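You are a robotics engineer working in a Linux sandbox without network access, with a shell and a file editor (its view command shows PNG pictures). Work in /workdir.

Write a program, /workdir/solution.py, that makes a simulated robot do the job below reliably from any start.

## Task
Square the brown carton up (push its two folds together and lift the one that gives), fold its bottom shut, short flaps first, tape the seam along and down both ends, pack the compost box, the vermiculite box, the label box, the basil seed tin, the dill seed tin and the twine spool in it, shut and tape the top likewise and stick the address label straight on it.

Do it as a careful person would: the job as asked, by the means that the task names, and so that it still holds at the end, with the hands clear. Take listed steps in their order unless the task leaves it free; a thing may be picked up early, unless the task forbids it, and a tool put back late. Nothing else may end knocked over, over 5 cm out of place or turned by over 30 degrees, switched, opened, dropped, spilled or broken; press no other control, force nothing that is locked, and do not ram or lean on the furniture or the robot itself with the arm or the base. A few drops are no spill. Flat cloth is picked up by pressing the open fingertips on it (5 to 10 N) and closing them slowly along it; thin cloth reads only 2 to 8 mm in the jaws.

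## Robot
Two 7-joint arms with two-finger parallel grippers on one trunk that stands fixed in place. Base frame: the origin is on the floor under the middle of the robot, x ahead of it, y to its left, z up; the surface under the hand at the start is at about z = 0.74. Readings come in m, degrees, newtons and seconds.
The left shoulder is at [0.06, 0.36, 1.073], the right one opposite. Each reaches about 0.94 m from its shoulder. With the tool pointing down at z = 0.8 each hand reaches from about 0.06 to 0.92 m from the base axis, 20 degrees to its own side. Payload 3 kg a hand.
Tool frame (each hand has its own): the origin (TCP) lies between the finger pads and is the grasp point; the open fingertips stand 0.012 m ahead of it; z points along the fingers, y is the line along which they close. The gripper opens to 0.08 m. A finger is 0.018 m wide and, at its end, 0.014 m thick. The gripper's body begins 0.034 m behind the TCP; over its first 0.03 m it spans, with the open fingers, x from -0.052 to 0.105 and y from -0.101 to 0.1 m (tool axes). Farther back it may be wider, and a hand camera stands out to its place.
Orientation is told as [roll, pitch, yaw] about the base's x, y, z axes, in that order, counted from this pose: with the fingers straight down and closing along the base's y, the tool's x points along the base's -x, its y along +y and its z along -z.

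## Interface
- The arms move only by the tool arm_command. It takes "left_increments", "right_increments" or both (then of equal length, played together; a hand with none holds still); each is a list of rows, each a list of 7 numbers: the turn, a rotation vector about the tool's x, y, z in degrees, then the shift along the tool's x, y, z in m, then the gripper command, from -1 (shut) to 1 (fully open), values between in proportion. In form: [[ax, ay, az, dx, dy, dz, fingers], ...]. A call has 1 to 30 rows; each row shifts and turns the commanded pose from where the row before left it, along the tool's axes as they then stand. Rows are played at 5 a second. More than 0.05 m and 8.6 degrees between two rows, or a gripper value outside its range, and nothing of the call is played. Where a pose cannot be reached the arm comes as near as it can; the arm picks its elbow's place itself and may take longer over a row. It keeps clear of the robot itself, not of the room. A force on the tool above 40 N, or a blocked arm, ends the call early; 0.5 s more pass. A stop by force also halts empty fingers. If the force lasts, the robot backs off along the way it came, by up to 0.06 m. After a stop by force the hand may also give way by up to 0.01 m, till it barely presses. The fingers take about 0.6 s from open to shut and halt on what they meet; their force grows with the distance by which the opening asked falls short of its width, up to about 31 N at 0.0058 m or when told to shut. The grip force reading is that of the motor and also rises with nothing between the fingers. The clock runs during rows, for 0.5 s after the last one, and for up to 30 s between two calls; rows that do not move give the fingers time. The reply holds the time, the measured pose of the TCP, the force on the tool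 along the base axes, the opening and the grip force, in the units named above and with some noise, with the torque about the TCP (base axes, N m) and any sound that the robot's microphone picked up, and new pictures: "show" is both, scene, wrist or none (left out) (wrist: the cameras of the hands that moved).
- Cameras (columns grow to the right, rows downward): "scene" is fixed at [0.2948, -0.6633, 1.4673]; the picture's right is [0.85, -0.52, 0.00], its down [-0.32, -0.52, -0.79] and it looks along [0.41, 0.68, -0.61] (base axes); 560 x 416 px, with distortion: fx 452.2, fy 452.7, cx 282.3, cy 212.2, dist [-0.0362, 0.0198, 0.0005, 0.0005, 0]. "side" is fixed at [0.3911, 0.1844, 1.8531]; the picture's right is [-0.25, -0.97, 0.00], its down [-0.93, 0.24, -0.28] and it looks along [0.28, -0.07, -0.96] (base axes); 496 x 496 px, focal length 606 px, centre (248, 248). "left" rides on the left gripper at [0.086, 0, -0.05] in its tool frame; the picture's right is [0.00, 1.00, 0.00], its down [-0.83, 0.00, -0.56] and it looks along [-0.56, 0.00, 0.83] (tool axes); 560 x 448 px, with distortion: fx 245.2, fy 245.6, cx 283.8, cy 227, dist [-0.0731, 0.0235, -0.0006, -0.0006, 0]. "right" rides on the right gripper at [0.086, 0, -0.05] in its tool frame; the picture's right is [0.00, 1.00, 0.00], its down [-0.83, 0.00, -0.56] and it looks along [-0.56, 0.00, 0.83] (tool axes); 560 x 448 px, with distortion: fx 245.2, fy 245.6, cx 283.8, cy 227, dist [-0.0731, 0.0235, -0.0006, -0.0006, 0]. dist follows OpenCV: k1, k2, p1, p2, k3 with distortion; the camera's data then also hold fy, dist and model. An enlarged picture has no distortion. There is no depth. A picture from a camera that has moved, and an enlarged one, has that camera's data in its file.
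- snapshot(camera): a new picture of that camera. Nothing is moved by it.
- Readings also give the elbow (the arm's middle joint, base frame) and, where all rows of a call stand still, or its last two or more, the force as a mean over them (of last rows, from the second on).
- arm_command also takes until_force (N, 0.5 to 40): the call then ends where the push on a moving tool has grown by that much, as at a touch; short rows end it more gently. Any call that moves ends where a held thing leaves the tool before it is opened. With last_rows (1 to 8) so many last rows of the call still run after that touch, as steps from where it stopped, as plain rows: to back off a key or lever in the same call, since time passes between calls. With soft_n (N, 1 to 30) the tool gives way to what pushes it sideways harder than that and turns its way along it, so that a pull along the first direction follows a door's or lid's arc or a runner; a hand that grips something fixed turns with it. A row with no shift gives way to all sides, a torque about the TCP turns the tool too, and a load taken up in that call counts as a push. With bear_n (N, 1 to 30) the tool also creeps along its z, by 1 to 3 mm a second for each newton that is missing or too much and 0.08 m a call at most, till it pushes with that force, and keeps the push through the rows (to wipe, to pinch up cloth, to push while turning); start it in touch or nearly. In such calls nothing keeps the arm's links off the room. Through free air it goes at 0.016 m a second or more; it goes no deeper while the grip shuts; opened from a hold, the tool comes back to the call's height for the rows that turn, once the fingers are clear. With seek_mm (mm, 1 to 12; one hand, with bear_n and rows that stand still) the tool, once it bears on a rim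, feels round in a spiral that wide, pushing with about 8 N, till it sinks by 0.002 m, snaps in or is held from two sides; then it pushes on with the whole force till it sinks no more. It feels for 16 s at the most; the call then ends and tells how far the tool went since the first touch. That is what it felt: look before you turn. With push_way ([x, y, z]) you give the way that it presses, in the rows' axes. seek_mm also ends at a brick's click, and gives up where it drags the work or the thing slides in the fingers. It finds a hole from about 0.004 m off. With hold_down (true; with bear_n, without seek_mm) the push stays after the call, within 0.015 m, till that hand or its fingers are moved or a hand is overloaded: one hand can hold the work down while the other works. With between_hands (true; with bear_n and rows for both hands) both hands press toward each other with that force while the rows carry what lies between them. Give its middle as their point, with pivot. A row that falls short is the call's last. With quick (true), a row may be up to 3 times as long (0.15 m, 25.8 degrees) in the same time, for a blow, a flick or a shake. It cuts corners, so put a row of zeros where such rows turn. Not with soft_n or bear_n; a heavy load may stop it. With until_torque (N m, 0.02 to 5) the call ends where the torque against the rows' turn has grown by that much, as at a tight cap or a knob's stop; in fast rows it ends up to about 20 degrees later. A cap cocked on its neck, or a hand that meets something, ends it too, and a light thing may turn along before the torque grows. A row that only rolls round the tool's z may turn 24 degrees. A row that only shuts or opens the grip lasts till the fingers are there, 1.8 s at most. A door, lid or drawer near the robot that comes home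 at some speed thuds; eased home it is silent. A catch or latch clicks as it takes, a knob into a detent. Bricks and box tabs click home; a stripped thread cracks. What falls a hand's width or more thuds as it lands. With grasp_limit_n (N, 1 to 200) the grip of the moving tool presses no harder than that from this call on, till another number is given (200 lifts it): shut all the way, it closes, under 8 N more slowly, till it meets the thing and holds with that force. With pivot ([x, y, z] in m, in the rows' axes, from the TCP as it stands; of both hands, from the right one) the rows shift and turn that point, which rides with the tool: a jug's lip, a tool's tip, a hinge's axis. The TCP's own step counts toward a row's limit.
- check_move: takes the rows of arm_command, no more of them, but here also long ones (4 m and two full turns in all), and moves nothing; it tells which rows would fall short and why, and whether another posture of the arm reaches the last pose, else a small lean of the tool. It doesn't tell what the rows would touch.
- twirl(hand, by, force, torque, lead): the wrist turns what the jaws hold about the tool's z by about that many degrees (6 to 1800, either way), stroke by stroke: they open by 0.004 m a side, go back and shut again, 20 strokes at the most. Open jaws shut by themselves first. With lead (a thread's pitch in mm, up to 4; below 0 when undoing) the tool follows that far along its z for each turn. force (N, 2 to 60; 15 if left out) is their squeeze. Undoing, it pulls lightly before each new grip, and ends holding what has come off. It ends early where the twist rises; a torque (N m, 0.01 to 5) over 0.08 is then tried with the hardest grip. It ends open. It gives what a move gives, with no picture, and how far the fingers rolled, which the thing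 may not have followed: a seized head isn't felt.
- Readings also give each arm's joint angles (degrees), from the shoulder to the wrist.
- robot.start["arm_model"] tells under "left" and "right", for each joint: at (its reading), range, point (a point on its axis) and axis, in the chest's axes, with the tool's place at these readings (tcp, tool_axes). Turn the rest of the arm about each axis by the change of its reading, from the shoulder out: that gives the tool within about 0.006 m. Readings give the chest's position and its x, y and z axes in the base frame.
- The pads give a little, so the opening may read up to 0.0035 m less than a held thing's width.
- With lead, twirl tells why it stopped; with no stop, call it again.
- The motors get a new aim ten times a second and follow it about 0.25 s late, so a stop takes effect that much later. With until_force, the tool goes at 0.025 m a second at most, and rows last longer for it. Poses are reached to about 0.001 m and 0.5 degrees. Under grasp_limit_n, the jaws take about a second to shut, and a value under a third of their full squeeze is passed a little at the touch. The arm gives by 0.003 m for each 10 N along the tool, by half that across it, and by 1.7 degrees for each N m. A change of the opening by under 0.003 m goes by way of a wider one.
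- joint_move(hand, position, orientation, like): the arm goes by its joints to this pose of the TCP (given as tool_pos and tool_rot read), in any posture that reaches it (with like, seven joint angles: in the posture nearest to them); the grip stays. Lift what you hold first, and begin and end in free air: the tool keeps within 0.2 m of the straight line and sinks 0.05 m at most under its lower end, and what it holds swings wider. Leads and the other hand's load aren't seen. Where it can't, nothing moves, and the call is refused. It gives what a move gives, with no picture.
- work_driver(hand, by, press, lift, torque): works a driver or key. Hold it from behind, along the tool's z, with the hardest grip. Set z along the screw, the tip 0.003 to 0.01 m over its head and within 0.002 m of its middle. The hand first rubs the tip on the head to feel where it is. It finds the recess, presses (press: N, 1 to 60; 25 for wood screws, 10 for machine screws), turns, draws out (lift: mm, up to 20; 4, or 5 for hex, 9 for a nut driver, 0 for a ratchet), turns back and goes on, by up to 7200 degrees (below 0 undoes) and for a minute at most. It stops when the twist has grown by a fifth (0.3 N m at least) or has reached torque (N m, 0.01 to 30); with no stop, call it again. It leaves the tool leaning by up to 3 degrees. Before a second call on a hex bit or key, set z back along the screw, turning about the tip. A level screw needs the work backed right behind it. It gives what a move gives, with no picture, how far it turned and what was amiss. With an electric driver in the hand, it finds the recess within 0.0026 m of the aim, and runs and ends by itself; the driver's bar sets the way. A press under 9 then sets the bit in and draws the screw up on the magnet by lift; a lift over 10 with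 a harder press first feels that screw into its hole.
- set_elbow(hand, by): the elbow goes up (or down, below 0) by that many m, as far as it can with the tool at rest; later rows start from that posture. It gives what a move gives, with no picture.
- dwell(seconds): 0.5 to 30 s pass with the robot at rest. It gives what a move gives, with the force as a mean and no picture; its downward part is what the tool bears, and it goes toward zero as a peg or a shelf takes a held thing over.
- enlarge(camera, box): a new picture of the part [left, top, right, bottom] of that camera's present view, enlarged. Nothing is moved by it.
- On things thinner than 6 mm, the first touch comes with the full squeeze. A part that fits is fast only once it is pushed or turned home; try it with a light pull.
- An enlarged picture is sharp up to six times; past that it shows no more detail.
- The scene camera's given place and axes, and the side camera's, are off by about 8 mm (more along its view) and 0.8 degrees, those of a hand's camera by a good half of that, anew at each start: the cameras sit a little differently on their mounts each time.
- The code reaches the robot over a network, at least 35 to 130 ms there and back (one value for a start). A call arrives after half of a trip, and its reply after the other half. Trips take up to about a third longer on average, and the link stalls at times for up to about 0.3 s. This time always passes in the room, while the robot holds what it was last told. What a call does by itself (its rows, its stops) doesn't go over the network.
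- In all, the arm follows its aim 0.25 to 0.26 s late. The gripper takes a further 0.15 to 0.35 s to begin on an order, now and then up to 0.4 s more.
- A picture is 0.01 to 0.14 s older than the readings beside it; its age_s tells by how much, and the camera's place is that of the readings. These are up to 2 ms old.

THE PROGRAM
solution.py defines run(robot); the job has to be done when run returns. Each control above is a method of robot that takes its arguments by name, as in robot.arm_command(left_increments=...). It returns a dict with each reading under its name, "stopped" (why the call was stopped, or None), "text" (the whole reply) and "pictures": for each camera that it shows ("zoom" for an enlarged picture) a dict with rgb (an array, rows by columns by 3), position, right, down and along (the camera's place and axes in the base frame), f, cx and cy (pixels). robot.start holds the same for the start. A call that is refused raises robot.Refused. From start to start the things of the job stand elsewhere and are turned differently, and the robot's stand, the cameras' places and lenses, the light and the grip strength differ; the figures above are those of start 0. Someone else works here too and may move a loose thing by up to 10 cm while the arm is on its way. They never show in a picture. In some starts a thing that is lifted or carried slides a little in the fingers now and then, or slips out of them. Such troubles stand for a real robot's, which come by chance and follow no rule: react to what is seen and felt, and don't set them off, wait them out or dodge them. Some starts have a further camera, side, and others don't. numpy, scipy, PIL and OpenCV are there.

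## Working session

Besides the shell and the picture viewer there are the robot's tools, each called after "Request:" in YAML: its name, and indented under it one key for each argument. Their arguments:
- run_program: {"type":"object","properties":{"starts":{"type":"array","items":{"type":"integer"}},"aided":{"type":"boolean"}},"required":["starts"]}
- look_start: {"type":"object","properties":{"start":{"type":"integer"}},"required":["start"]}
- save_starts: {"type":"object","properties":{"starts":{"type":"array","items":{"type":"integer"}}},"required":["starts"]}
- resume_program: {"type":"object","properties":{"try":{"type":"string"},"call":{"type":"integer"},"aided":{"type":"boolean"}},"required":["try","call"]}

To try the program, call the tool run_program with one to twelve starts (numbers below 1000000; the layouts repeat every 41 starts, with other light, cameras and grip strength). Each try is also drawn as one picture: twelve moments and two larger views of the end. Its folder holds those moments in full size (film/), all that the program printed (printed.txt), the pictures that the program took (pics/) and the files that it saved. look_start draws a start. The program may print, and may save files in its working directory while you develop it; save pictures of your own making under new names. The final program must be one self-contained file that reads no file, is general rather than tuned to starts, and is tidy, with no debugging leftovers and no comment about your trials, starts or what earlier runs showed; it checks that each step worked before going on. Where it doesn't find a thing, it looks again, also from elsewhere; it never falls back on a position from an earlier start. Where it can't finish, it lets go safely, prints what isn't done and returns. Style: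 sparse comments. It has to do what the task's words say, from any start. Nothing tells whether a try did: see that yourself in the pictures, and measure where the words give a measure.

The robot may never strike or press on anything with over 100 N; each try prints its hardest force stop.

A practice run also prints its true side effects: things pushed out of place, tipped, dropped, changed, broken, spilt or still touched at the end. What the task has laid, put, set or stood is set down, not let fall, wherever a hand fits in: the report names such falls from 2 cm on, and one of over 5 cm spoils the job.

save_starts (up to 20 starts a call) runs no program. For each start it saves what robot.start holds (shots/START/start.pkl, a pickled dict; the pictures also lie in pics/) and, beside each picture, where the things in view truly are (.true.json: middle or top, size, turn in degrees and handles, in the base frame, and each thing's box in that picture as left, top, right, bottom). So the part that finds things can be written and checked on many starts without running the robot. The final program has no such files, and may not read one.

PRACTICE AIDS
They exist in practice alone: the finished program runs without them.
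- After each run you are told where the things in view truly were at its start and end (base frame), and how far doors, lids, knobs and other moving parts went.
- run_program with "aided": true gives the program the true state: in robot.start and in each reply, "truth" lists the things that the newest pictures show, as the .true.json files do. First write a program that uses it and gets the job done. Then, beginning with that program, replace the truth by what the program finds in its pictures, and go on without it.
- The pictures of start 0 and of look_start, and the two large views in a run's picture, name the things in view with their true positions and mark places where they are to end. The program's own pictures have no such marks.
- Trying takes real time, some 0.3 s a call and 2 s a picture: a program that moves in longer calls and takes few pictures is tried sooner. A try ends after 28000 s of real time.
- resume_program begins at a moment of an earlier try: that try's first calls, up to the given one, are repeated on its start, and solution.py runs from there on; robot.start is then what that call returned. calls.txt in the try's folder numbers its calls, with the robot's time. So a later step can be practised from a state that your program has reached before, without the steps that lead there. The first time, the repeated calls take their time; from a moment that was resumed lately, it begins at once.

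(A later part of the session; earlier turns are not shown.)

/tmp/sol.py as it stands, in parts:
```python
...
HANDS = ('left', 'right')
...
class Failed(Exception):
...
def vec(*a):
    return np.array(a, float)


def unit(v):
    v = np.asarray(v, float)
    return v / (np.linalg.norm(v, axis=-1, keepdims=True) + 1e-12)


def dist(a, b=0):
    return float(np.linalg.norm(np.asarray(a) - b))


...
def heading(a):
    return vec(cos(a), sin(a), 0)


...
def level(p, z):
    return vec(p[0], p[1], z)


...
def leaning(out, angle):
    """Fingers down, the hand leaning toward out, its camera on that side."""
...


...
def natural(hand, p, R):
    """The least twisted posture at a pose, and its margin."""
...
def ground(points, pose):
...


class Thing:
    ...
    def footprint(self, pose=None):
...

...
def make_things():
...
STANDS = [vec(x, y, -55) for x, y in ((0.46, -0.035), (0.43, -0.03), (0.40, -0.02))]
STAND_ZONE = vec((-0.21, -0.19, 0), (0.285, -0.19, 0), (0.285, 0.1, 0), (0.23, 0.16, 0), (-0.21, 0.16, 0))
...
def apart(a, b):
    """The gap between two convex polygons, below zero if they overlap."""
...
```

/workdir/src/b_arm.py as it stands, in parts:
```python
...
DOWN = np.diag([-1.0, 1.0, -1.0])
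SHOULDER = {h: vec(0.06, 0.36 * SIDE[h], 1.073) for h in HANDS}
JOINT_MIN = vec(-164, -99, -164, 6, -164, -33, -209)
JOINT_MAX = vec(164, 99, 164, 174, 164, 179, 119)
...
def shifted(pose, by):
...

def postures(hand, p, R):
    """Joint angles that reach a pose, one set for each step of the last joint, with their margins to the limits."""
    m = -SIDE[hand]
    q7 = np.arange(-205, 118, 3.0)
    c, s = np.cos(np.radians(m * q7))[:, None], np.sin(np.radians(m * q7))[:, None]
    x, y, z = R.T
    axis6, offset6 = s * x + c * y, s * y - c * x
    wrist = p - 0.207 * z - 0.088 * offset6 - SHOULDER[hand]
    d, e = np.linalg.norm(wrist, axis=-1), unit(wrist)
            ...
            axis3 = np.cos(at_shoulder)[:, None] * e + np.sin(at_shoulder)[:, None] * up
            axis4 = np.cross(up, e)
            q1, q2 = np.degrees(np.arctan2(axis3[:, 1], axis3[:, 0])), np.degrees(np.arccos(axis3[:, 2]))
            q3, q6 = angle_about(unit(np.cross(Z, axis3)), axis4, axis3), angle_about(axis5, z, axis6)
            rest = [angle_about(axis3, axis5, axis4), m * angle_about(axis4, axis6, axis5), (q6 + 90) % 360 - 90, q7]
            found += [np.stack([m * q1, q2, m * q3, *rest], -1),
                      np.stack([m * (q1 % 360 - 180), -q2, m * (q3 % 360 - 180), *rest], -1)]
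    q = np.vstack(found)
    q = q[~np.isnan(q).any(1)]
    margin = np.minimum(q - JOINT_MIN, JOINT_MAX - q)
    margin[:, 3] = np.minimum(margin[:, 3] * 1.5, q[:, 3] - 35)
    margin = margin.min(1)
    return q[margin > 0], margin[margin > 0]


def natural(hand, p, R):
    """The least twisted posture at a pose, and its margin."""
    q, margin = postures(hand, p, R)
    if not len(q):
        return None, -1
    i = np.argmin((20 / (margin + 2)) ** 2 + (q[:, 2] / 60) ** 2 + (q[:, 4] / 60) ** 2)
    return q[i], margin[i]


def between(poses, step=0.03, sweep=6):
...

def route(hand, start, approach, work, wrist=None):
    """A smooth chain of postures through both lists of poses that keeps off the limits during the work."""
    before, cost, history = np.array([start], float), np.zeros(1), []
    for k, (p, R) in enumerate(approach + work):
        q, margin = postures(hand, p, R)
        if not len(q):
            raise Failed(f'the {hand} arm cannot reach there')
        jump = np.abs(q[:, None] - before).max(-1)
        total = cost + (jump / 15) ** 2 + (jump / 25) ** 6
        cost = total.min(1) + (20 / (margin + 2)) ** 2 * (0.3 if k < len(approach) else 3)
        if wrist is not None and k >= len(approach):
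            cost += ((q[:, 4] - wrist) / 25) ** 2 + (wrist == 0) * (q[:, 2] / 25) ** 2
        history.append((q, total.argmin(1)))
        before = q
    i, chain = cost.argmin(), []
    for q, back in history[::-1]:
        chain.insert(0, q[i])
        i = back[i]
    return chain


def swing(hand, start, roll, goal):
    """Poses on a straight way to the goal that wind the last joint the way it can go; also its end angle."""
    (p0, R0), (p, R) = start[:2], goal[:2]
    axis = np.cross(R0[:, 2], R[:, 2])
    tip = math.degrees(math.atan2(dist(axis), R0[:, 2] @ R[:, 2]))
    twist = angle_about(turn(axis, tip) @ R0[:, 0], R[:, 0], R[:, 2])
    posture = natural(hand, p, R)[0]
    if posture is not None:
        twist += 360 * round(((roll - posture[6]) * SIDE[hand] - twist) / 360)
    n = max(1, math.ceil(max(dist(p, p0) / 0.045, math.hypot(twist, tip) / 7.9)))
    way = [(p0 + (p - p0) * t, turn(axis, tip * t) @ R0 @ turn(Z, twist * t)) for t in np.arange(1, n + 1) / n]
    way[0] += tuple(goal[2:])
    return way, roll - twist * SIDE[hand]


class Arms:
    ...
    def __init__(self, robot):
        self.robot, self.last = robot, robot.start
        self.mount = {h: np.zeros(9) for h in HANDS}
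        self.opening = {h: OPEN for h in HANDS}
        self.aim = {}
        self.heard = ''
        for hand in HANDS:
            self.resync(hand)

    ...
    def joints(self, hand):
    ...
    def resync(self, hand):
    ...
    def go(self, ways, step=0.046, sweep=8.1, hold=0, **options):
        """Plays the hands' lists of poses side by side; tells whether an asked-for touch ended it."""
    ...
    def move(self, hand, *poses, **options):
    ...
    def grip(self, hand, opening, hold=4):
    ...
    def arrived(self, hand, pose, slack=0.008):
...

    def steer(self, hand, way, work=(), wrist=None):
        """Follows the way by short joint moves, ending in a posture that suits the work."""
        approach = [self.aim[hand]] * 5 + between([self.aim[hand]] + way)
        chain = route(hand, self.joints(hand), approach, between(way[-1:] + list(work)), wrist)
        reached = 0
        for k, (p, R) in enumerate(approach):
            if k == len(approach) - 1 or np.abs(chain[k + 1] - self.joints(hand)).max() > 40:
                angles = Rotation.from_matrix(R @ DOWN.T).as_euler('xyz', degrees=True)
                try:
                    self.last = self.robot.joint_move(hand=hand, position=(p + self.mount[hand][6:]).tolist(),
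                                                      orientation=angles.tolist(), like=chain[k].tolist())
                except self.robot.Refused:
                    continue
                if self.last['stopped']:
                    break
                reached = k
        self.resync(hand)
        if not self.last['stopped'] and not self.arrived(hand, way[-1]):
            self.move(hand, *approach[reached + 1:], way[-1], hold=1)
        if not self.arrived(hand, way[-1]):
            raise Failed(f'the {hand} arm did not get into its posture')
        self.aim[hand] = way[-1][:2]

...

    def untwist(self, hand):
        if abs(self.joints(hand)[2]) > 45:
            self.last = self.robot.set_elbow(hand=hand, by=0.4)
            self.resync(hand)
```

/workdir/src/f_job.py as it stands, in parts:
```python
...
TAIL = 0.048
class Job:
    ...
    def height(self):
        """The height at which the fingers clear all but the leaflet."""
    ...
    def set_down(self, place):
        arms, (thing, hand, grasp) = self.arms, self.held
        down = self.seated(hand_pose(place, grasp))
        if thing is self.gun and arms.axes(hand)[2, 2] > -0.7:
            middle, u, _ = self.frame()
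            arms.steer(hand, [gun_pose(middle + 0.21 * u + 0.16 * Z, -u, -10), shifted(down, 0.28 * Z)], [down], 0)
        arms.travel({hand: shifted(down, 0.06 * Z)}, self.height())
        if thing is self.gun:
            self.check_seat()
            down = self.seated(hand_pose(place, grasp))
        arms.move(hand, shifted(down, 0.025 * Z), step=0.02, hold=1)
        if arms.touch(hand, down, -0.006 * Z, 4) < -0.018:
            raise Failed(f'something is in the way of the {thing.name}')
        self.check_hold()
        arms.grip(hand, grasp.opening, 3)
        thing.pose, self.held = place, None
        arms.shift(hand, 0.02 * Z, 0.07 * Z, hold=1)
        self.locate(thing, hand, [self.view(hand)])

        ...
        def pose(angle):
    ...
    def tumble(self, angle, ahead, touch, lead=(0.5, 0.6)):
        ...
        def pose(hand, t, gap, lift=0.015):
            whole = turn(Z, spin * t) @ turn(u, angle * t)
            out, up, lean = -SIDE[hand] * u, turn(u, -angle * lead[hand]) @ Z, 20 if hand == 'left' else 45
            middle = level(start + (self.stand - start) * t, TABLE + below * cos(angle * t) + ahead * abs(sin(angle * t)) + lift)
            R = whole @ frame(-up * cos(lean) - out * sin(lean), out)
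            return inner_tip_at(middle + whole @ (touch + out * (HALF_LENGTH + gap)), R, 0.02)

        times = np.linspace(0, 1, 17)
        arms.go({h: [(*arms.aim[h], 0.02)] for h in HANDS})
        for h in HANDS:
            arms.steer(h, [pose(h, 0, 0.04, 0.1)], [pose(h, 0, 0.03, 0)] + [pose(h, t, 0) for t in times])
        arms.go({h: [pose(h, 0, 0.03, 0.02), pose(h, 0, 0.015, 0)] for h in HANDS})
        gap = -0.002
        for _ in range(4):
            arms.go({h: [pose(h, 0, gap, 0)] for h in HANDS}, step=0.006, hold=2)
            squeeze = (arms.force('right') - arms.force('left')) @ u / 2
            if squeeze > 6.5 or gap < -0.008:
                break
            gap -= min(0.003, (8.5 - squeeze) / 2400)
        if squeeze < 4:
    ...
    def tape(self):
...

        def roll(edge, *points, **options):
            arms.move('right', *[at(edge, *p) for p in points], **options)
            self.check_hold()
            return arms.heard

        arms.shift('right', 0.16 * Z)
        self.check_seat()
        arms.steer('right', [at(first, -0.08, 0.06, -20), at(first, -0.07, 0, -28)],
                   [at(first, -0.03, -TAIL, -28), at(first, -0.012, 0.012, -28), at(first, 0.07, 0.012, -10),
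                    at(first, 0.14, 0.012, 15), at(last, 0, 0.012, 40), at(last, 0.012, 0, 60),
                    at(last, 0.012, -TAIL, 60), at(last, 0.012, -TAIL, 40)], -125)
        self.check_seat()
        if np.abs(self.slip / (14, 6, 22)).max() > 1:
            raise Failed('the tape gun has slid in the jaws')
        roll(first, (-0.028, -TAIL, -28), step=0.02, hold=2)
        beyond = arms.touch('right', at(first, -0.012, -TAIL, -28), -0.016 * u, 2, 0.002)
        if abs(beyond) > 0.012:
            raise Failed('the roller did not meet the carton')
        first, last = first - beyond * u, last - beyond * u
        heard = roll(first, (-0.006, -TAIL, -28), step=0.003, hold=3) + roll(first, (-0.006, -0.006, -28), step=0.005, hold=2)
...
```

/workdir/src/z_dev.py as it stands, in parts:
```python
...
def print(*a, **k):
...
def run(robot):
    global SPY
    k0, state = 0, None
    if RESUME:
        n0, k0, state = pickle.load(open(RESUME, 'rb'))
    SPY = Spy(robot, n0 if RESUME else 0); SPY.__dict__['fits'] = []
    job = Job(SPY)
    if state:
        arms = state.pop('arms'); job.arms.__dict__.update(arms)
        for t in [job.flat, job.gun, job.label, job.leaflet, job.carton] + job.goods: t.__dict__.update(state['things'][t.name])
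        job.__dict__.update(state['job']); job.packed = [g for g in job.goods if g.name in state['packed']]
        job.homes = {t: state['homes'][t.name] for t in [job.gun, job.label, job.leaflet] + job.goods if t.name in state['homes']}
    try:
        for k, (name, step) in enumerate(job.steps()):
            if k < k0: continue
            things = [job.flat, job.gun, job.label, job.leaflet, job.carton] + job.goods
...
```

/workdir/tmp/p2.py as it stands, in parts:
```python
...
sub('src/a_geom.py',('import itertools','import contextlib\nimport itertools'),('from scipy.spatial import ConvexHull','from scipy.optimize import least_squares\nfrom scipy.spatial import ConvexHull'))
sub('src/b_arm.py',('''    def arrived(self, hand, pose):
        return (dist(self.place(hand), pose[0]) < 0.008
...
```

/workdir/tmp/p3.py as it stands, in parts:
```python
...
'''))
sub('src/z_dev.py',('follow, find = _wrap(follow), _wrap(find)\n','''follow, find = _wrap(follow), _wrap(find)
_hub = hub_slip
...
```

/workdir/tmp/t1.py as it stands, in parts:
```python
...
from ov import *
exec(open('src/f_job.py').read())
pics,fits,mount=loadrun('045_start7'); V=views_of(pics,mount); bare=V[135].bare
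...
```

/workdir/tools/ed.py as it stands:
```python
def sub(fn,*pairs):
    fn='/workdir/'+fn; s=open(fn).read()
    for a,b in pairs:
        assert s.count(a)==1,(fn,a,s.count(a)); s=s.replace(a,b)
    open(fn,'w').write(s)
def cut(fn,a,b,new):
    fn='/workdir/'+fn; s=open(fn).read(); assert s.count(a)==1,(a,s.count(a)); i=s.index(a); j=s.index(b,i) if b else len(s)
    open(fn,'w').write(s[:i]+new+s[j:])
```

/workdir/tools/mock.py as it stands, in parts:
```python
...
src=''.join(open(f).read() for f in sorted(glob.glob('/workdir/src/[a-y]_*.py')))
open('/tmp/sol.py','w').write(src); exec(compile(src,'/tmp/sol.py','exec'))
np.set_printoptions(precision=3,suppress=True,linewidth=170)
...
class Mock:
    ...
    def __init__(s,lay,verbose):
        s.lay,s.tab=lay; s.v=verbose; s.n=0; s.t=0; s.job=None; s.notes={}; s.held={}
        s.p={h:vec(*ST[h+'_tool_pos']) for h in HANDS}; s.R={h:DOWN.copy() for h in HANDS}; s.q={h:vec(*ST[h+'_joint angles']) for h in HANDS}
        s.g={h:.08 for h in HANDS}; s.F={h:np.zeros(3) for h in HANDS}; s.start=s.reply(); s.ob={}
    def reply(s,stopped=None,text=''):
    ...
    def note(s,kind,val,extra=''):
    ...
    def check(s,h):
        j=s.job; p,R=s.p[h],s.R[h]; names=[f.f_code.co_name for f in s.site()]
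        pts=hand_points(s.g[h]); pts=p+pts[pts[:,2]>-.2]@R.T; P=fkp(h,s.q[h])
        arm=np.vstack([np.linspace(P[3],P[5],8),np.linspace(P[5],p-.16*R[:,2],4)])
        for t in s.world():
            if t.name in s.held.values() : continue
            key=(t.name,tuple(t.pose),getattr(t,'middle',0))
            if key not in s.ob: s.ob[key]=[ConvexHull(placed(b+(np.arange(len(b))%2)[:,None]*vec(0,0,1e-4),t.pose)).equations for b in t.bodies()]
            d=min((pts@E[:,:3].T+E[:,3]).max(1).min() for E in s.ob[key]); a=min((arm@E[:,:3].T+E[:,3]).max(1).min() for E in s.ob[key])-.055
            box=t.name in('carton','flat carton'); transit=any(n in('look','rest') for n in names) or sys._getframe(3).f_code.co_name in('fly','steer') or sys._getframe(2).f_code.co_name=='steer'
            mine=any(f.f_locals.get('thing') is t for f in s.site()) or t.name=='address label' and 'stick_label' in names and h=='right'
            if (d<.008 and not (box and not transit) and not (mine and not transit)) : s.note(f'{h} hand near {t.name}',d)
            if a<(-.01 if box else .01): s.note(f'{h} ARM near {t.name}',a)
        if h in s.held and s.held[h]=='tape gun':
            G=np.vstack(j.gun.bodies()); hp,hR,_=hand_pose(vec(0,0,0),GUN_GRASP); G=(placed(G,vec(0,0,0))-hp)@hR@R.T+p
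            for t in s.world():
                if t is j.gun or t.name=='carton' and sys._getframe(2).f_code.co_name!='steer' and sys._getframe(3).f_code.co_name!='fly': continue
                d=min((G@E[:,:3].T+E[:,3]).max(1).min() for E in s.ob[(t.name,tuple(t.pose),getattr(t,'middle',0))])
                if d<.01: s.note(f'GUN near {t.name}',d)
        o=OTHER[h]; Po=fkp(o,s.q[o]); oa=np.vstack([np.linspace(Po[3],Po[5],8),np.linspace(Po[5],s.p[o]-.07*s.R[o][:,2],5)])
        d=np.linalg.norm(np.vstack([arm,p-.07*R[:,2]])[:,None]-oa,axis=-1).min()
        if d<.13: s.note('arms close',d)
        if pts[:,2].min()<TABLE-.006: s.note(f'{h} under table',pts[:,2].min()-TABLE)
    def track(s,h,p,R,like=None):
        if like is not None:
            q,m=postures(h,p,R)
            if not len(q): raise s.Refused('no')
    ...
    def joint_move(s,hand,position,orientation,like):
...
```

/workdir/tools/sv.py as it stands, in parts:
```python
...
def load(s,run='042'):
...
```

```bash
cd /workdir && cat > tmp/p4.py <<'E'
from ed import *
sub('src/b_arm.py',
("""def postures(hand, p, R):""",'''def margins(q):
    margin = np.minimum(q - JOINT_MIN, JOINT_MAX - q)
    margin[:, 3] = np.minimum(margin[:, 3] * 1.5, q[:, 3] - 35)
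    return margin.min(1)


def twisted(q):
    return (q[:, 2] / 60) ** 2 + (q[:, 4] / 60) ** 2


def postures(hand, p, R):'''),
("""    q = q[~np.isnan(q).any(1)]
    margin = np.minimum(q - JOINT_MIN, JOINT_MAX - q)
    margin[:, 3] = np.minimum(margin[:, 3] * 1.5, q[:, 3] - 35)
    margin = margin.min(1)
    return q[margin > 0], margin[margin > 0]
""","""    q = q[margins(q) > 0]
    return q, margins(q)
"""),
("(20 / (margin + 2)) ** 2 + (q[:, 2] / 60) ** 2 + (q[:, 4] / 60) ** 2)","(20 / (margin + 2)) ** 2 + twisted(q))"),
("        self.robot, self.last = robot, robot.start\n","        self.robot, self.last, self.models = robot, robot.start, robot.start['arm_model']\n"),
)
cut('src/b_arm.py',"def route(","def swing(",'''def kinematics(model, q):
    """The tool's places, axes and Jacobians at many postures."""
    R, t, points, axes = np.tile(np.eye(3), (len(q), 1, 1)), CHEST, [], []
    for angle, at, point, axis in zip(q.T, model['at'], np.array(model['point']), unit(model['axis'])):
        points.append(R @ point + t)
        axes.append(R @ axis)
        R = R @ Rotation.from_rotvec(np.outer(np.radians(angle - at), axis)).as_matrix()
        t = points[-1] - R @ point
    tcp = R @ model['tcp'] + t
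    return tcp, R @ np.transpose(model['tool_axes']), np.dstack([np.cross(axes, tcp - points), axes]).transpose(1, 2, 0)


def followed(model, q, poses):
    """The arm follows poses with the least joint motion: where that takes these postures, and their least margins."""
    least = np.full(len(q), 90.0)
    for p, R, *_ in poses:
        for _ in range(2):
            tcp, axes, jacobian = kinematics(model, q)
            miss = np.c_[p - tcp, Rotation.from_matrix(R @ axes.transpose(0, 2, 1)).as_rotvec()]
            q = q + np.degrees(np.linalg.pinv(jacobian) @ miss[..., None])[..., 0]
        least = np.minimum(least, margins(q))
    return q, least


def route(model, hand, start, approach, work):
    """A smooth chain of postures along the approach, to one from which the arm gets through the work."""
    q, cost, history = np.array([start], float), np.zeros(1), []
    for p, R in approach:
        before, (q, margin) = q, postures(hand, p, R)
        if not len(q):
            raise Failed(f'the {hand} arm cannot reach there')
        jump = np.abs(q[:, None] - before).max(-1)
        total = cost + (jump / 15) ** 2 + (jump / 25) ** 6
        cost = total.min(1) + 0.3 * (20 / (margin + 2)) ** 2
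        history.append((q, total.argmin(1)))
    kept = np.where(np.abs(q[:, None] - q).max(-1) < 10, followed(model, q, work)[1], np.inf).min(1)
    i, chain = np.argmin(cost + 10 * (20 / (np.maximum(kept, 0) + 2)) ** 2 - np.minimum(kept, 0) + 2 * twisted(q)), []
    for q, back in history[::-1]:
        chain.insert(0, q[i])
        i = back[i]
    return np.array(chain)


''')
sub('src/b_arm.py',("SHOULDER = {","CHEST = vec(0, 0, 1.073)\nSHOULDER = {"))
cut('src/b_arm.py',"    def steer(","    def untwist(",'''    def steer(self, hand, way, work=()):
        """Follows the way by short joint moves, ending in a posture that suits the work."""
        model, reached = self.models[hand], 0
        approach = [self.aim[hand]] * 5 + between([self.aim[hand]] + way) + [way[-1][:2]] * 3
        chain = route(model, hand, self.joints(hand), approach, between(way[-1:] + list(work)))
        for k, (p, R) in enumerate(approach):
            if k + 1 < len(approach):
                straight = kinematics(model, np.linspace(self.joints(hand), chain[k + 1], 5))[0]
                aside = np.linalg.norm(straight[:, None] - [a[0] for a in approach[reached:k + 2]], axis=-1).min(1).max()
                if aside < 0.03 and np.abs(chain[k + 1] - self.joints(hand)).max() < 55:
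                    continue
            angles = Rotation.from_matrix(R @ DOWN.T).as_euler('xyz', degrees=True)
            with contextlib.suppress(self.robot.Refused):
                self.last = self.robot.joint_move(hand=hand, position=(p + self.mount[hand][6:]).tolist(),
                                                  orientation=angles.tolist(), like=chain[k].tolist())
                reached = k
            if self.last['stopped'] and reached == k:
                break
        self.resync(hand)
        if reached == k and self.last['stopped']:
            raise Failed(self.last['stopped'].split(';')[0])
        if not self.arrived(hand, way[-1]):
            self.move(hand, *approach[reached:], hold=1)
        if not self.arrived(hand, way[-1]):
            raise Failed(f'the {hand} arm did not get into its posture')
        self.aim[hand] = way[-1][:2]

    def fly(self, ways, work=None, hold=0):
        """Moves through free air; by the joints where the arm would meet a limit on the way or in the work after it."""
        work, legs, easy = work or {}, {}, {}
        for h, way in ways.items():
            legs[h], roll = [self.aim[h]], self.joints(h)[6]
            for goal in way:
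                leg, roll = swing(h, legs[h][-1], roll, goal)
                legs[h] += leg
            q, least = followed(self.models[h], self.joints(h)[None], legs[h][1:])
            if least[0] > 1 and followed(self.models[h], q, between(way[-1:] + work.get(h, [])))[1][0] > (12 if h in work else 4):
                easy[h] = legs[h][1:]
        if easy:
            self.go(easy, hold=hold)
        for h in sorted(ways, key=lambda h: h in easy):
            if h not in easy:
                self.steer(h, legs[h][1:], work.get(h, ()))
            elif not self.arrived(h, ways[h][-1]):
                self.steer(h, ways[h][-1:], work.get(h, ()))
            for opening in [pose[2] for pose in ways[h] if pose[2:] > (None,) * 0][-1:]:
                if opening is not None and opening != self.opening[h]:
                    self.grip(h, opening, 2)

    def travel(self, goals, height, work=None, hold=0):
        """Flies to the goals, crossing the table at the given height."""
        def aloft(hand, p):
            out = level(p - SHOULDER[hand], 0)
            return p if p[2] >= height else level(SHOULDER[hand] + unit(out) * np.clip(dist(out), 0.36, 0.64), height)

        ways = {}
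        for h, goal in goals.items():
            p, R = self.aim[h]
            ways[h] = [(p + min(0.06, max(0, height - p[2])) * Z, R), (aloft(h, p), R)] if p[2] < height - 0.01 else []
            ways[h] += [(aloft(h, goal[0]), *goal[1:]), goal] if goal[0][2] < height else [goal]
        self.fly(ways, work, hold)

''')
sub('src/b_arm.py',("""            for opening in [pose[2] for pose in ways[h] if pose[2:] > (None,) * 0][-1:]:
                if opening is not None and opening != self.opening[h]:
                    self.grip(h, opening, 2)
""","""            if ways[h][-1][2:] not in ((), (None,), (self.opening[h],)):
                self.grip(h, ways[h][-1][2], 2)
"""))
sub('src/f_job.py',
("shifted(down, 0.28 * Z)], [down], 0)","shifted(down, 0.28 * Z)], [down])"),
("""        arms.steer('right', [at(first, -0.08, 0.06, -20), at(first, -0.07, 0, -28)],
                   [at(first, -0.03, -TAIL, -28), at(first, -0.012, 0.012, -28), at(first, 0.07, 0.012, -10),
                    at(first, 0.14, 0.012, 15), at(last, 0, 0.012, 40), at(last, 0.012, 0, 60),
                    at(last, 0.012, -TAIL, 60), at(last, 0.012, -TAIL, 40)], -125)
""","""        arms.steer('right', [at(first, -0.06, 0.06, -15), at(first, -0.04, 0.03, -15)],
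                   [at(first, -0.03, -TAIL, -28), at(first, -0.006, -TAIL, -28), at(first, -0.006, 0.012, -28),
                    at(first, 0.005, 0.012, -15), at(first, 0.065, 0.012, -15), at(first, 0.15, 0.012, 14),
                    at(last, 0, 0.012, 40), at(last, 0.012, -0.008, 65), at(last, 0.012, -TAIL, 65), at(last, 0.015, -TAIL, 35)])
"""),
("""        arms.go({h: [(*arms.aim[h], 0.02)] for h in HANDS})
        for h in HANDS:
            arms.steer(h, [pose(h, 0, 0.04, 0.1)], [pose(h, 0, 0.03, 0)] + [pose(h, t, 0) for t in times])
""","""        arms.fly({h: [pose(h, 0, 0.04, 0.1)] for h in HANDS},
                 {h: [pose(h, 0, 0.03, 0), *[pose(h, t, 0) for t in times], pose(h, 1, 0.03, 0.12)] for h in HANDS})
"""))
sub('src/z_dev.py',("    job = Job(SPY)\n","    SPY.start.setdefault('arm_model', None)\n    job = Job(SPY)\n"))
sub('tools/mock.py',("s.start=s.reply();","s.start=dict(s.reply(),arm_model=AM);"),
("        if d<.13: s.note('arms close',d)\n","""        if d<.13: s.note('arms close',d)
        if s.held.get(h)=='tape gun':
            d=np.linalg.norm(np.vstack([G,pts])[:,None]-oa,axis=-1).min()-.06
            if d<.02: s.note('gun/hand near other arm',d)
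"""))
E
PYTHONPATH=tools python3 tmp/p4.py && TRACE=tape python3 tools/mock.py -v 0 | cut -c1-200 | head -70
```

```text
   find the things 20 15
   square the carton 69 104
   stand it on end 81 127
       114 tape 1622 ('r', array([ 0.627, -0.393,  1.002]), array([ 41.,  17., -41., 112., -14.,  65., -62.]))
       jm r [ 0.617 -0.329  1.061] [ 79.  -8. -76. 125.   2.  48. -52.]
       jm r [ 0.608 -0.275  1.112] [ 85. -53. -78. 137. -45.  27.  -4.]
       jm r [ 0.596 -0.23   1.131] [ 91. -59. -86. 137. -97.   5.  50.]
       jm r [ 0.591 -0.222  1.116] [  94.  -47.  -89.  131. -120.   -5.   80.]
       121 roll 1618 ('r', array([ 0.604, -0.241,  1.015]), array([ 101.,  -67., -103.,  129., -128.,   -3.,   78.]))
       122 tape 1632 ('r', array([ 0.586, -0.214,  1.015]), array([ 100.,  -72., -100.,  133., -131.,    4.,   80.]))
       123 roll 1618 ('r', array([ 0.591, -0.223,  1.015]), array([ 100.,  -70., -101.,  132., -130.,    2.,   79.]))
       124 roll 1618 ('r', array([ 0.591, -0.223,  1.057]), array([  99.,  -62.,  -97.,  132., -123.,   -2.,   81.]))
       125 roll 1618 ('r', array([ 0.565, -0.185,  1.096]), array([  95.,  -57.,  -86.,  137., -127.,    7.,   82.]))
       126 tape 1641 ('r', array([ 0.565, -0.185,  1.096]), array([  95.,  -57.,  -86.,  137., -127.,    7.,   82.]))
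       127 tape 1642 ('r', array([ 0.531, -0.136,  1.096]), array([  98.,  -60.,  -81.,  142., -130.,   17.,   89.]))
       128 hold_aside 1669 ('l', array([0.418, 0.025, 0.953]), array([-58.,  37.,  90., 147., -83.,  21.,  44.]))
       129 hold_aside 1670 ('l', array([0.514, 0.003, 0.941]), array([-36.,  81.,  88., 106., -48.,  78., -80.]))
       130 hold_flaps 1544 ('l', array([0.514, 0.003, 0.933]), array([-36.,  82.,  88., 107., -48.,  78., -81.]))
       131 tape 1651 ('r', array([ 0.504, -0.098,  1.105]), array([ 100.,  -57.,  -75.,  146., -131.,   24.,   90.]))
       132 tape 1651 ('r', array([ 0.469, -0.048,  1.112]), array([ 103.,  -50.,  -67.,  148., -128.,   34.,   91.]))
       133 tape 1651 ('r', array([0.43 , 0.008, 1.114]), array([ 108.,  -41.,  -59.,  148., -122.,   44.,   90.]))
       134 tape 1651 ('r', array([0.391, 0.063, 1.108]), array([ 116.,  -29.,  -55.,  145., -115.,   52.,   87.]))
       135 tape 1651 ('r', array([0.354, 0.117, 1.094]), array([ 124.,  -15.,  -53.,  139., -107.,   56.,   84.]))
       136 roll 1618 ('r', array([0.307, 0.183, 1.023]), array([127.,  17., -49., 128., -93.,  58.,  74.]))
       137 roll 1618 ('r', array([0.308, 0.181, 0.979]), array([125.,  24., -48., 128., -93.,  55.,  79.]))
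       138 roll 1618 ('r', array([0.317, 0.169, 1.004]), array([126.,  15., -50., 131., -96.,  53.,  85.]))
       139 roll 1618 ('r', array([0.331, 0.149, 1.024]), array([ 125.,    6.,  -53.,  135., -102.,   51.,   91.]))
       140 roll 1618 ('r', array([0.338, 0.14 , 1.031]), array([ 125.,    2.,  -54.,  136., -104.,   50.,   93.]))
       141 roll 1618 ('r', array([0.343, 0.132, 1.037]), array([ 124.,   -1.,  -54.,  138., -106.,   50.,   96.]))
       142 roll 1618 ('r', array([0.349, 0.123, 1.042]), array([ 123.,   -5.,  -55.,  139., -109.,   49.,   98.]))
       143 roll 1618 ('r', array([0.325, 0.158, 1.031]), array([ 126.,    6.,  -53.,  134., -101.,   50.,   93.]))
       144 release_flaps 1677 ('l', array([0.514, 0.003, 0.963]), array([-37.,  80.,  90., 106., -46.,  80., -80.]))
       145 release_flaps 1678 ('l', array([0.563, 0.037, 1.083]), array([-35.,  74.,  98.,  91., -39.,  94., -83.]))
       146 rest 1069 ('l', array([0.4 , 0.4 , 1.08]), array([-112.,   77.,  126.,  147.,  -53.,   97.,  -48.]))
       148 tape 1662 ('r', array([ 0.437, -0.054,  1.174]), array([  99.,  -58.,  -54.,  152., -113.,   44.,   73.]))
   shut and tape its bottom 166 320
   turn it over 190 365
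   pack the goods 272 553
       310 tape 1622 ('r', array([ 0.627, -0.393,  1.002]), array([ -8.,  14.,  13., 111., -28.,  69., -52.]))
       jm r [ 0.626 -0.384  1.006] [-57.  25.  67. 111. -42.  75. -40.]
       jm r [ 0.617 -0.329  1.032] [-84.  43.  94. 124. -43.  55. -22.]
       jm r [ 0.605 -0.256  1.066] [-88.  66.  91. 139. -82.  18.  23.]
       jm r [ 0.591 -0.222  1.044] [ -82.   65.   85.  134. -130.    7.   74.]
       jm r [ 0.591 -0.222  1.044] [ -82.   63.   85.  133. -134.    5.   80.]
       318 roll 1618 ('r', array([ 0.604, -0.241,  0.944]), array([ -77.,   78.,   71.,  126., -140.,    0.,   79.]))
       319 tape 1632 ('r', array([ 0.586, -0.214,  0.944]), array([ -78.,   82.,   73.,  131., -143.,    6.,   80.]))
       320 roll 1618 ('r', array([ 0.591, -0.223,  0.944]), array([ -78.,   81.,   73.,  129., -142.,    4.,   80.]))
       321 roll 1618 ('r', array([ 0.591, -0.223,  0.986]), array([ -79.,   74.,   77.,  131., -136.,    3.,   81.]))
       322 roll 1618 ('r', array([ 0.565, -0.185,  1.025]), array([ -80.,   70.,   86.,  138., -140.,   14.,   83.]))
       323 tape 1641 ('r', array([ 0.565, -0.185,  1.025]), array([ -80.,   70.,   86.,  138., -140.,   14.,   83.]))
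       324 tape 1642 ('r', array([ 0.531, -0.136,  1.025]), array([ -78.,   72.,   89.,  144., -143.,   24.,   87.]))
       325 hold_aside 1669 ('l', array([0.418, 0.025, 0.882]), array([  86.,   12.,  -34.,  141.,  104.,    7., -103.]))
       326 hold_aside 1670 ('l', array([0.514, 0.003, 0.87 ]), array([  66.,   38.,  -42.,  106.,   57.,   77., -149.]))
       327 hold_flaps 1544 ('l', array([0.514, 0.003, 0.862]), array([  66.,   39.,  -42.,  106.,   57.,   77., -149.]))
       328 tape 1651 ('r', array([ 0.504, -0.098,  1.033]), array([ -75.,   69.,   94.,  148., -144.,   33.,   89.]))
       329 tape 1651 ('r', array([ 0.469, -0.048,  1.041]), array([ -68.,   63.,  100.,  152., -142.,   45.,   90.]))
       330 tape 1651 ('r', array([0.43 , 0.008, 1.042]), array([ -57.,   54.,  104.,  152., -136.,   58.,   90.]))
       331 tape 1651 ('r', array([0.391, 0.063, 1.036]), array([ -42.,   44.,  103.,  149., -129.,   69.,   89.]))
       332 tape 1651 ('r', array([0.354, 0.117, 1.022]), array([ -21.,   34.,   94.,  142., -122.,   77.,   86.]))
       333 roll 1618 ('r', array([0.307, 0.183, 0.951]), array([  21.,   41.,   64.,  130., -122.,   98.,   72.]))
       334 roll 1618 ('r', array([0.308, 0.181, 0.908]), array([  25.,   46.,   59.,  128., -126.,  100.,   74.]))
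       335 roll 1618 ('r', array([0.317, 0.169, 0.932]), array([  16.,   42.,   66.,  132., -124.,   94.,   81.]))
       336 roll 1618 ('r', array([0.331, 0.149, 0.952]), array([   5.,   38.,   73.,  137., -124.,   86.,   88.]))
       337 roll 1618 ('r', array([0.338, 0.14 , 0.959]), array([  -1.,   36.,   76.,  139., -125.,   83.,   90.]))
       338 roll 1618 ('r', array([0.343, 0.132, 0.965]), array([  -6.,   36.,   80.,  140., -125.,   79.,   93.]))
       339 roll 1618 ('r', array([0.349, 0.123, 0.97 ]), array([ -11.,   36.,   83.,  142., -126.,   76.,   96.]))
       340 roll 1618 ('r', array([0.325, 0.158, 0.959]), array([   4.,   38.,   75.,  136., -124.,   84.,   90.]))
       341 release_flaps 1677 ('l', array([0.514, 0.003, 0.892]), array([  67.,   36.,  -43.,  106.,   55.,   78., -147.]))
       342 release_flaps 1678 ('l', array([0.563, 0.037, 1.012]), array([  62.,   31.,  -48.,   95.,   48.,   92., -142.]))
       343 rest 1069 ('l', array([0.4 , 0.4 , 1.08]), array([ 38., -49., -39., 151., -30.,  73., -70.]))
```

```bash
cd /workdir && cat > tools/mall.sh <<'E'
#!/bin/bash
# mall.sh N..: mock on two cores, aggregated notes
cd /workdir; export OMP_NUM_THREADS=1 OPENBLAS_NUM_THREADS=1
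L="$@"; [ -z "$L" ] && L=$(seq 0 40 | grep -vxE '1|19|31|33')
echo $L | tr ' ' '\n' | xargs -P2 -I{} sh -c 'python3 tools/mock.py -v {} > tmp/mock_{}.txt 2>&1'
python3 - $L <<'P'
import sys,re,collections
A=collections.defaultdict(list); done=[]
for n in sys.argv[1:]:
    t=open(f'/workdir/tmp/mock_{n}.txt').read()
    if ' done ' in t: done.append(re.search(r'calls (\d+) s',t)[1])
    else: print([l[:260] for l in t.split('\n') if 'FAILED' in l or 'CRASH' in l or 'Error' in l])
    for m in re.finditer(r'^     \d+ (\S*) (.*?) (-?[\d.]+) ',t,re.M):
        A[('>'.join(m[1].split('>')[-2:]),m[2])].append((float(m[3]),n))
print(len(done),'done; times',min(done,key=int,default=0),max(done,key=int,default=0))
for k,v in sorted(A.items(),key=lambda kv:kv[0][::-1]): print(*k,len({n for _,n in v}),min(v),','.join(sorted({n for _,n in v},key=int)[:6]))
P
E
chmod +x tools/mall.sh; sed -i "s#open('/tmp/sol.py','w').write(src); #open(f'/tmp/sol{os.getpid()}.py','w').write(src); os.replace(f'/tmp/sol{os.getpid()}.py','/tmp/sol.py'); #" tools/mock.py; time tools/mall.sh
```

```text
["15 FAILED stand it on end the left arm cannot reach there ['stand_up:1471', 'tumble:1449', 'fly:375', 'steer:337', 'route:202']"]
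["18 FAILED square the carton no hand gets at the tape gun ['square_up:1410', 'bring_flat:1346', 'clear_zones:1315', 'put_aside:1272', 'draw_out:1294']"]
["20 FAILED stand it on end the left arm did not get into its posture ['stand_up:1471', 'tumble:1449', 'fly:375', 'steer:357']"]
["21 FAILED shut and tape its top the right arm did not get into its posture ['<lambda>:1779', 'seal:1597', 'tape:1624', 'steer:357']"]
["34 FAILED stand it on end the left arm did not get into its posture ['stand_up:1471', 'tumble:1449', 'fly:375', 'steer:357']"]
["38 FAILED square the carton no hand gets at the dill seed tin ['square_up:1410', 'bring_flat:1346', 'clear_zones:1315', 'put_aside:1272', 'draw_out:1294']"]
31 done; times 787 974
put_back:1323>take:1194 GUN near address label 1 (0.008, '32') 32
put_back:1323>take:1200 GUN near address label 1 (0.008, '32') 32
seal:1602>set_down:1232 GUN near address label 1 (0.008, '32') 32
seal:1602>set_down:1236 GUN near address label 1 (0.008, '32') 32
seal:1602>set_down:1237 GUN near address label 1 (0.008, '32') 32
put_back:1324>set_down:1232 GUN near carton 1 (0.007, '9') 9
put_aside:1273>take:1194 GUN near flat carton 4 (0.003, '22') 5,22,26,36
pack:1706>pack_one:1722 arms close 1 (0.121, '9') 9
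release_flaps:1679>rest:1069 arms close 1 (0.113, '7') 7
seal:1590>shut_top:1581 arms close 3 (0.127, '3') 3,28,35
seal:1590>shut_top:1584 arms close 3 (0.126, '3') 3,28,35
seal:1597>tape:1651 arms close 5 (0.083, '11') 7,11,29,35,40
shut_bottom:1529>fold_pair:1519 arms close 2 (0.126, '11') 7,11
shut_top:1583>hold_flaps:1544 arms close 3 (0.126, '3') 3,28,35
stick_label:1757 arms close 2 (0.116, '25') 8,25
tape:1655>roll:1618 arms close 4 (0.081, '7') 7,11,35,40
tape:1658>roll:1618 arms close 2 (0.105, '7') 7,11
tape:1660>roll:1618 arms close 2 (0.099, '11') 7,11
tape:1661>release_flaps:1677 arms close 2 (0.104, '11') 7,11
seal:1597>tape:1651 gun/hand near other arm 32 (-0.05, '35') 0,2,3,4,5,6
tape:1655>roll:1618 gun/hand near other arm 10 (-0.046, '11') 0,2,7,9,11,12
tape:1658>roll:1618 gun/hand near other arm 4 (-0.005, '11') 7,11,35,40
tape:1660>roll:1618 gun/hand near other arm 4 (-0.003, '11') 7,11,35,40
pack_one:1717>take:1193 left ARM near carton 2 (-0.024, '28') 28,29
pack_one:1717>take:1194 left ARM near carton 2 (-0.024, '28') 28,29
pack_one:1717>take:1200 left ARM near carton 1 (-0.012, '28') 28
open_flat:1404>rest:1069 left REFUSED 2 (-0.277, '11') 7,11
square_up:1413>measure:1147 left REFUSED 1 (-0.241, '2') 2
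stand_up:1471>tumble:1449 left REFUSED 5 (-0.208, '20') 7,11,20,34,39
turn_over:1480>tumble:1449 left REFUSED 2 (-0.118, '7') 7,11
turn_over:1481>measure:1147 left REFUSED 1 (-0.134, '11') 11
open_flat:1405>overbend:1425 left SHORT 1 (-1.0, '2') 2
open_flat:1405>overbend:1427 left SHORT 1 (-1.0, '2') 2
open_flat:1405>overbend:1429 left SHORT 1 (-1.0, '2') 2
square_up:1411>open_flat:1401 left SHORT 4 (-1.0, '11') 2,7,11,15
square_up:1411>open_flat:1402 left SHORT 1 (-1.0, '15') 15
stand_up:1471>tumble:1449 left SHORT 2 (-1.0, '20') 20,34
stand_up:1471>tumble:1462 left SHORT 2 (-1.0, '11') 7,11
stand_up:1471>tumble:1463 left SHORT 2 (-1.0, '11') 7,11
stand_up:1471>tumble:1464 left SHORT 2 (-1.0, '11') 7,11
turn_over:1480>tumble:1464 left SHORT 2 (-1.0, '11') 7,11
pack_one:1717>take:1193 left hand near basil seed tin 2 (0.005, '40') 26,40
pack_one:1717>take:1194 left hand near basil seed tin 1 (0.005, '40') 40
open_flat:1404>rest:1069 left hand near carton 3 (-0.024, '15') 7,11,15
shut_bottom:1531>measure:1147 left hand near carton 2 (-0.0, '21') 4,21
splay:1502>measure:1147 left hand near carton 4 (-0.001, '13') 2,13,21,36
take:1189>approach:1178 left hand near carton 1 (0.007, '32') 32
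draw_out:1304>approach:1178 left hand near leaflet 1 (0.004, '7') 7
draw_out:1305>drag:1279 left hand near leaflet 1 (0.005, '7') 7
draw_out:1305>drag:1282 left hand near leaflet 1 (0.004, '7') 7
draw_out:1305>drag:1284 left hand near leaflet 1 (0.004, '7') 7
pack_one:1717>take:1193 left hand near leaflet 3 (0.006, '7') 7,14,30
pack_one:1717>take:1194 left hand near leaflet 3 (0.006, '7') 7,14,30
put_aside:1273>take:1193 left hand near leaflet 1 (0.006, '11') 11
pack_one:1717>take:1193 left hand near twine spool 2 (0.005, '8') 8,40
pack_one:1717>take:1194 left hand near twine spool 2 (0.005, '8') 8,40
put_aside:1274>set_down:1242 left hand near vermiculite box 1 (0.008, '17') 17
square_up:1411>open_flat:1402 left hand near vermiculite box 2 (0.004, '25') 3,25
open_flat:1404>rest:1069 left jm swing 3 (-0.106, '15') 7,11,15
pack:1706>pack_one:1722 left jm swing 1 (-0.102, '11') 11
square_up:1413>measure:1147 left jm swing 1 (-0.196, '2') 2
stand_up:1471>tumble:1449 left jm swing 2 (-0.187, '11') 7,11
stand_up:1474>measure:1147 left jm swing 2 (-0.128, '7') 7,11
turn_over:1481>measure:1147 left jm swing 1 (-0.129, '11') 11
hold_aside:1673>hold_flaps:1544 left margin j1 9 (0.043, '23') 8,10,11,14,16,17
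open_top:1699>splay:1499 left margin j1 1 (2.585, '9') 9
open_top:1699>splay:1500 left margin j1 1 (2.585, '9') 9
pack:1706>pack_one:1723 left margin j1 1 (0.163, '13') 13
pack:1706>pack_one:1724 left margin j1 1 (0.163, '13') 13
seal:1590>shut_top:1581 left margin j1 6 (0.343, '24') 7,8,11,16,24,37
shut_top:1583>hold_flaps:1544 left margin j1 6 (0.134, '24') 7,8,11,16,24,37
tape:1646>hold_aside:1669 left margin j1 6 (0.41, '24') 7,8,11,16,24,37
tape:1646>hold_aside:1670 left margin j1 9 (0.043, '23') 8,10,11,14,16,17
tape:1661>release_flaps:1677 left margin j1 9 (0.621, '23') 8,10,11,14,16,17
turn_over:1480>tumble:1462 left margin j1 1 (2.262, '7') 7
turn_over:1480>tumble:1463 left margin j1 1 (1.914, '7') 7
turn_over:1480>tumble:1464 left margin j1 2 (1.185, '7') 7,11
turn_over:1481>measure:1147 left margin j1 1 (2.455, '11') 11
stand_up:1471>tumble:1462 left margin j2 3 (2.229, '14') 6,14,37
stand_up:1471>tumble:1463 left margin j2 3 (1.833, '14') 6,14,37
stand_up:1471>tumble:1464 left margin j2 3 (2.745, '14') 6,14,37
open_flat:1404>rest:1069 left margin j4 6 (0.052, '11') 6,7,11,15,20,34
put_aside:1274>set_down:1232 left margin j4 1 (3.062, '10') 10
put_aside:1274>set_down:1236 left margin j4 1 (3.659, '10') 10
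put_aside:1274>set_down:1242 left margin j4 1 (2.979, '10') 10
square_up:1411>open_flat:1377 left margin j4 1 (4.103, '11') 11
square_up:1411>open_flat:1378 left margin j4 1 (4.638, '11') 11
square_up:1411>open_flat:1402 left margin j4 5 (0.03, '34') 7,11,20,34,39
stand_up:1471>tumble:1449 left margin j4 13 (0.066, '39') 6,7,8,11,14,16
stand_up:1471>tumble:1451 left margin j4 4 (2.127, '39') 6,14,37,39
stand_up:1471>tumble:1462 left margin j5 2 (0.001, '7') 7,11
stand_up:1471>tumble:1463 left margin j5 1 (0.385, '11') 11
open_flat:1404>rest:1069 left margin j6 2 (0.411, '11') 7,11
open_flat:1405>overbend:1428 left margin j6 1 (0.121, '2') 2
open_flat:1405>overbend:1429 left margin j6 1 (0.121, '2') 2
square_up:1411>open_flat:1401 left margin j6 4 (0.017, '7') 2,7,11,15
square_up:1411>open_flat:1402 left margin j6 2 (0.349, '11') 7,11
stand_up:1471>tumble:1463 left margin j6 2 (0.062, '7') 7,11
stand_up:1474>measure:1147 left margin j6 1 (0.17, '11') 11
pack:1706>pack_one:1723 left margin j7 4 (0.046, '7') 6,7,8,27
pack:1706>pack_one:1724 left margin j7 10 (0.0, '6') 2,6,7,8,14,16
pack_one:1717>take:1193 right ARM near carton 1 (-0.016, '10') 10
pack_one:1717>take:1194 right ARM near carton 1 (-0.016, '10') 10
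seal:1597>tape:1624 right REFUSED 5 (-0.599, '17') 13,17,21,23,36
take:1189>approach:1178 right REFUSED 1 (-0.074, '17') 17
open_top:1699>splay:1499 right SHORT 4 (-1.0, '13') 2,13,21,36
open_top:1699>splay:1500 right SHORT 4 (-1.0, '13') 2,13,21,36
seal:1593>take:1193 right SHORT 1 (-1.0, '8') 8
seal:1597>tape:1622 right SHORT 1 (-1.0, '36') 36
seal:1597>tape:1624 right SHORT 1 (-1.0, '21') 21
shut_bottom:1529>fold_pair:1519 right SHORT 2 (-1.0, '21') 4,21
shut_bottom:1529>fold_pair:1521 right SHORT 2 (-1.0, '21') 4,21
put_back:1324>set_down:1237 right hand near address label 1 (0.007, '10') 10
seal:1593>take:1193 right hand near address label 1 (0.007, '10') 10
seal:1593>take:1194 right hand near address label 1 (0.007, '10') 10
seal:1602>set_down:1237 right hand near address label 1 (0.007, '10') 10
stand_up:1473>tumble:1451 right hand near address label 1 (0.005, '9') 9
shut_bottom:1531>measure:1147 right hand near carton 2 (-0.001, '21') 4,21
stand_up:1474>measure:1147 right hand near carton 2 (-0.0, '11') 7,11
take:1189>approach:1178 right hand near carton 1 (0.004, '4') 4
put_aside:1273>take:1193 right hand near leaflet 1 (0.006, '11') 11
put_aside:1274>set_down:1237 right hand near leaflet 1 (0.003, '11') 11
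seal:1597>tape:1624 right jm swing 3 (-0.132, '36') 5,23,36
seal:1602>set_down:1231 right jm swing 1 (-0.06, '5') 5
take:1189>approach:1178 right jm swing 4 (-0.126, '8') 8,17,25,36
seal:1597>tape:1662 right margin j1 2 (0.688, '25') 8,25
put_aside:1274>set_down:1232 right margin j4 1 (4.663, '8') 8
seal:1597>tape:1622 right margin j4 2 (1.199, '36') 8,36
seal:1602>set_down:1232 right margin j4 1 (4.57, '36') 36
seal:1602>set_down:1242 right margin j4 1 (4.603, '36') 36
seal:1603>rest:1069 right margin j4 1 (1.838, '36') 36
shut_bottom:1525>splay:1499 right margin j4 14 (1.782, '7') 0,3,6,7,11,14
shut_bottom:1525>splay:1500 right margin j4 14 (1.782, '7') 0,3,6,7,11,14
shut_bottom:1529>fold_pair:1521 right margin j4 11 (2.786, '7') 0,3,6,7,14,24
square_up:1411>open_flat:1377 right margin j4 1 (4.123, '8') 8
take:1189>approach:1178 right margin j4 3 (0.164, '8') 8,25,36
seal:1597>tape:1651 right margin j5 1 (0.01, '17') 17
take:1189>approach:1178 right margin j5 1 (1.799, '8') 8
tape:1655>roll:1618 right margin j5 1 (0.816, '17') 17
tape:1658>roll:1618 right margin j5 4 (0.053, '17') 8,13,17,25
tape:1660>roll:1618 right margin j5 2 (0.419, '17') 13,17
seal:1590>shut_top:1575 right margin j6 3 (0.005, '10') 4,10,40
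seal:1593>take:1193 right margin j6 1 (0.624, '8') 8
seal:1597>tape:1622 right margin j6 2 (0.438, '21') 21,36
seal:1597>tape:1624 right margin j6 2 (0.257, '21') 21,36
take:1189>approach:1178 right margin j6 2 (0.042, '17') 8,17
tape:1655>roll:1618 right margin j6 4 (0.029, '25') 8,13,17,25
tape:1658>roll:1618 right margin j6 4 (1.681, '25') 8,13,17,25
open_top:1699>splay:1499 right margin j7 4 (2.096, '13') 2,13,21,36
seal:1590>shut_top:1584 right margin j7 4 (0.207, '25') 8,13,17,25
seal:1593>take:1200 right margin j7 1 (0.457, '8') 8
shut_bottom:1529>fold_pair:1519 right margin j7 2 (0.139, '21') 4,21
stick_label:1758 right margin j7 2 (0.113, '8') 8,25
stick_label:1759 right margin j7 2 (0.113, '8') 8,25
stick_label:1760 right margin j7 3 (0.001, '13') 8,13,25
stick_label:1765 right margin j7 3 (0.001, '13') 8,13,25
stick_label:1766 right margin j7 3 (0.01, '13') 8,13,25
stick_label:1771>measure:1147 right margin j7 2 (1.035, '8') 8,25
real	4m56.537s
user	9m36.428s
sys	0m5.460s
```

```bash
cd /workdir
cat > tmp/st.py <<'E'
import glob,sys,pickle
exec(''.join(open(f).read() for f in sorted(glob.glob('/workdir/src/[a-y]_*.py'))))
np.set_printoptions(precision=3,suppress=True,linewidth=200)
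for n in range(41):
    L,tab=pickle.load(open(f'/workdir/tmp/lays/{n}.pkl','rb')); fl,gun,lab,lf,goods=make_things()
    for t in [fl,gun,lab,lf]+goods: t.pose=L[t.name]
    z=ground(STAND_ZONE,STANDS[0]); g=[apart(z,t.footprint()) for t in (lab,lf)]
    if min(g)<.03: print(n,np.array(g),lab.pose,lf.pose,tab[:,0].min().round(2))
for h,az in (('left',10),):
  for r in (.5,.52,.54,.56):
    print(r,natural(h,level(SHOULDER[h]+r*heading(az),1.08),leaning(Y,0)))
E
python3 tmp/st.py
```

```text
1 [ 0.155 -0.305] [  0.46    0.454 200.   ] [ 0.392  0.081 92.   ] 0.24
6 [0.019 0.062] [  0.772  -0.246 334.96 ] [  0.882   0.055 269.852] 0.19
7 [0.084 0.008] [ 0.773 -0.359 14.843] [  0.843   0.024 264.682] 0.18
13 [0.063 0.027] [ 0.769 -0.344 -1.   ] [  0.856  -0.044 -96.   ] 0.19
15 [-0.004  0.111] [ 0.768 -0.253 17.   ] [  0.93   0.03 270.  ] 0.17
19 [ 0.102 -0.308] [  0.379   0.39  178.   ] [  0.394   0.056 100.   ] 0.22
21 [0.084 0.029] [  0.748  -0.38  -27.   ] [   0.863   -0.07  -101.   ] 0.18
31 [ 0.134 -0.289] [  0.548   0.407 161.   ] [ 0.462  0.088 90.   ] 0.32
33 [ 0.099 -0.269] [  0.432   0.402 166.   ] [ 0.356  0.083 90.   ] 0.2
35 [0.012 0.111] [ 0.776 -0.267 18.   ] [  0.93   0.03 270.  ] 0.17
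0.5 (array([ -10.   ,   -8.452,    0.   ,  126.947,    0.   ,   61.505, -100.   ]), np.float64(70.57971344728716))
0.52 (array([ -10.   ,   -5.046,    0.   ,  123.137,    0.   ,   61.909, -100.   ]), np.float64(76.29524771493561))
0.54 (array([ -10.   ,   -1.657,    0.   ,  119.175,    0.   ,   62.482, -100.   ]), np.float64(82.23678138350708))
0.56 (array([ -10.   ,    1.732,   -0.   ,  115.047,    0.   ,   63.221, -100.   ]), np.float64(80.047270413303))
```

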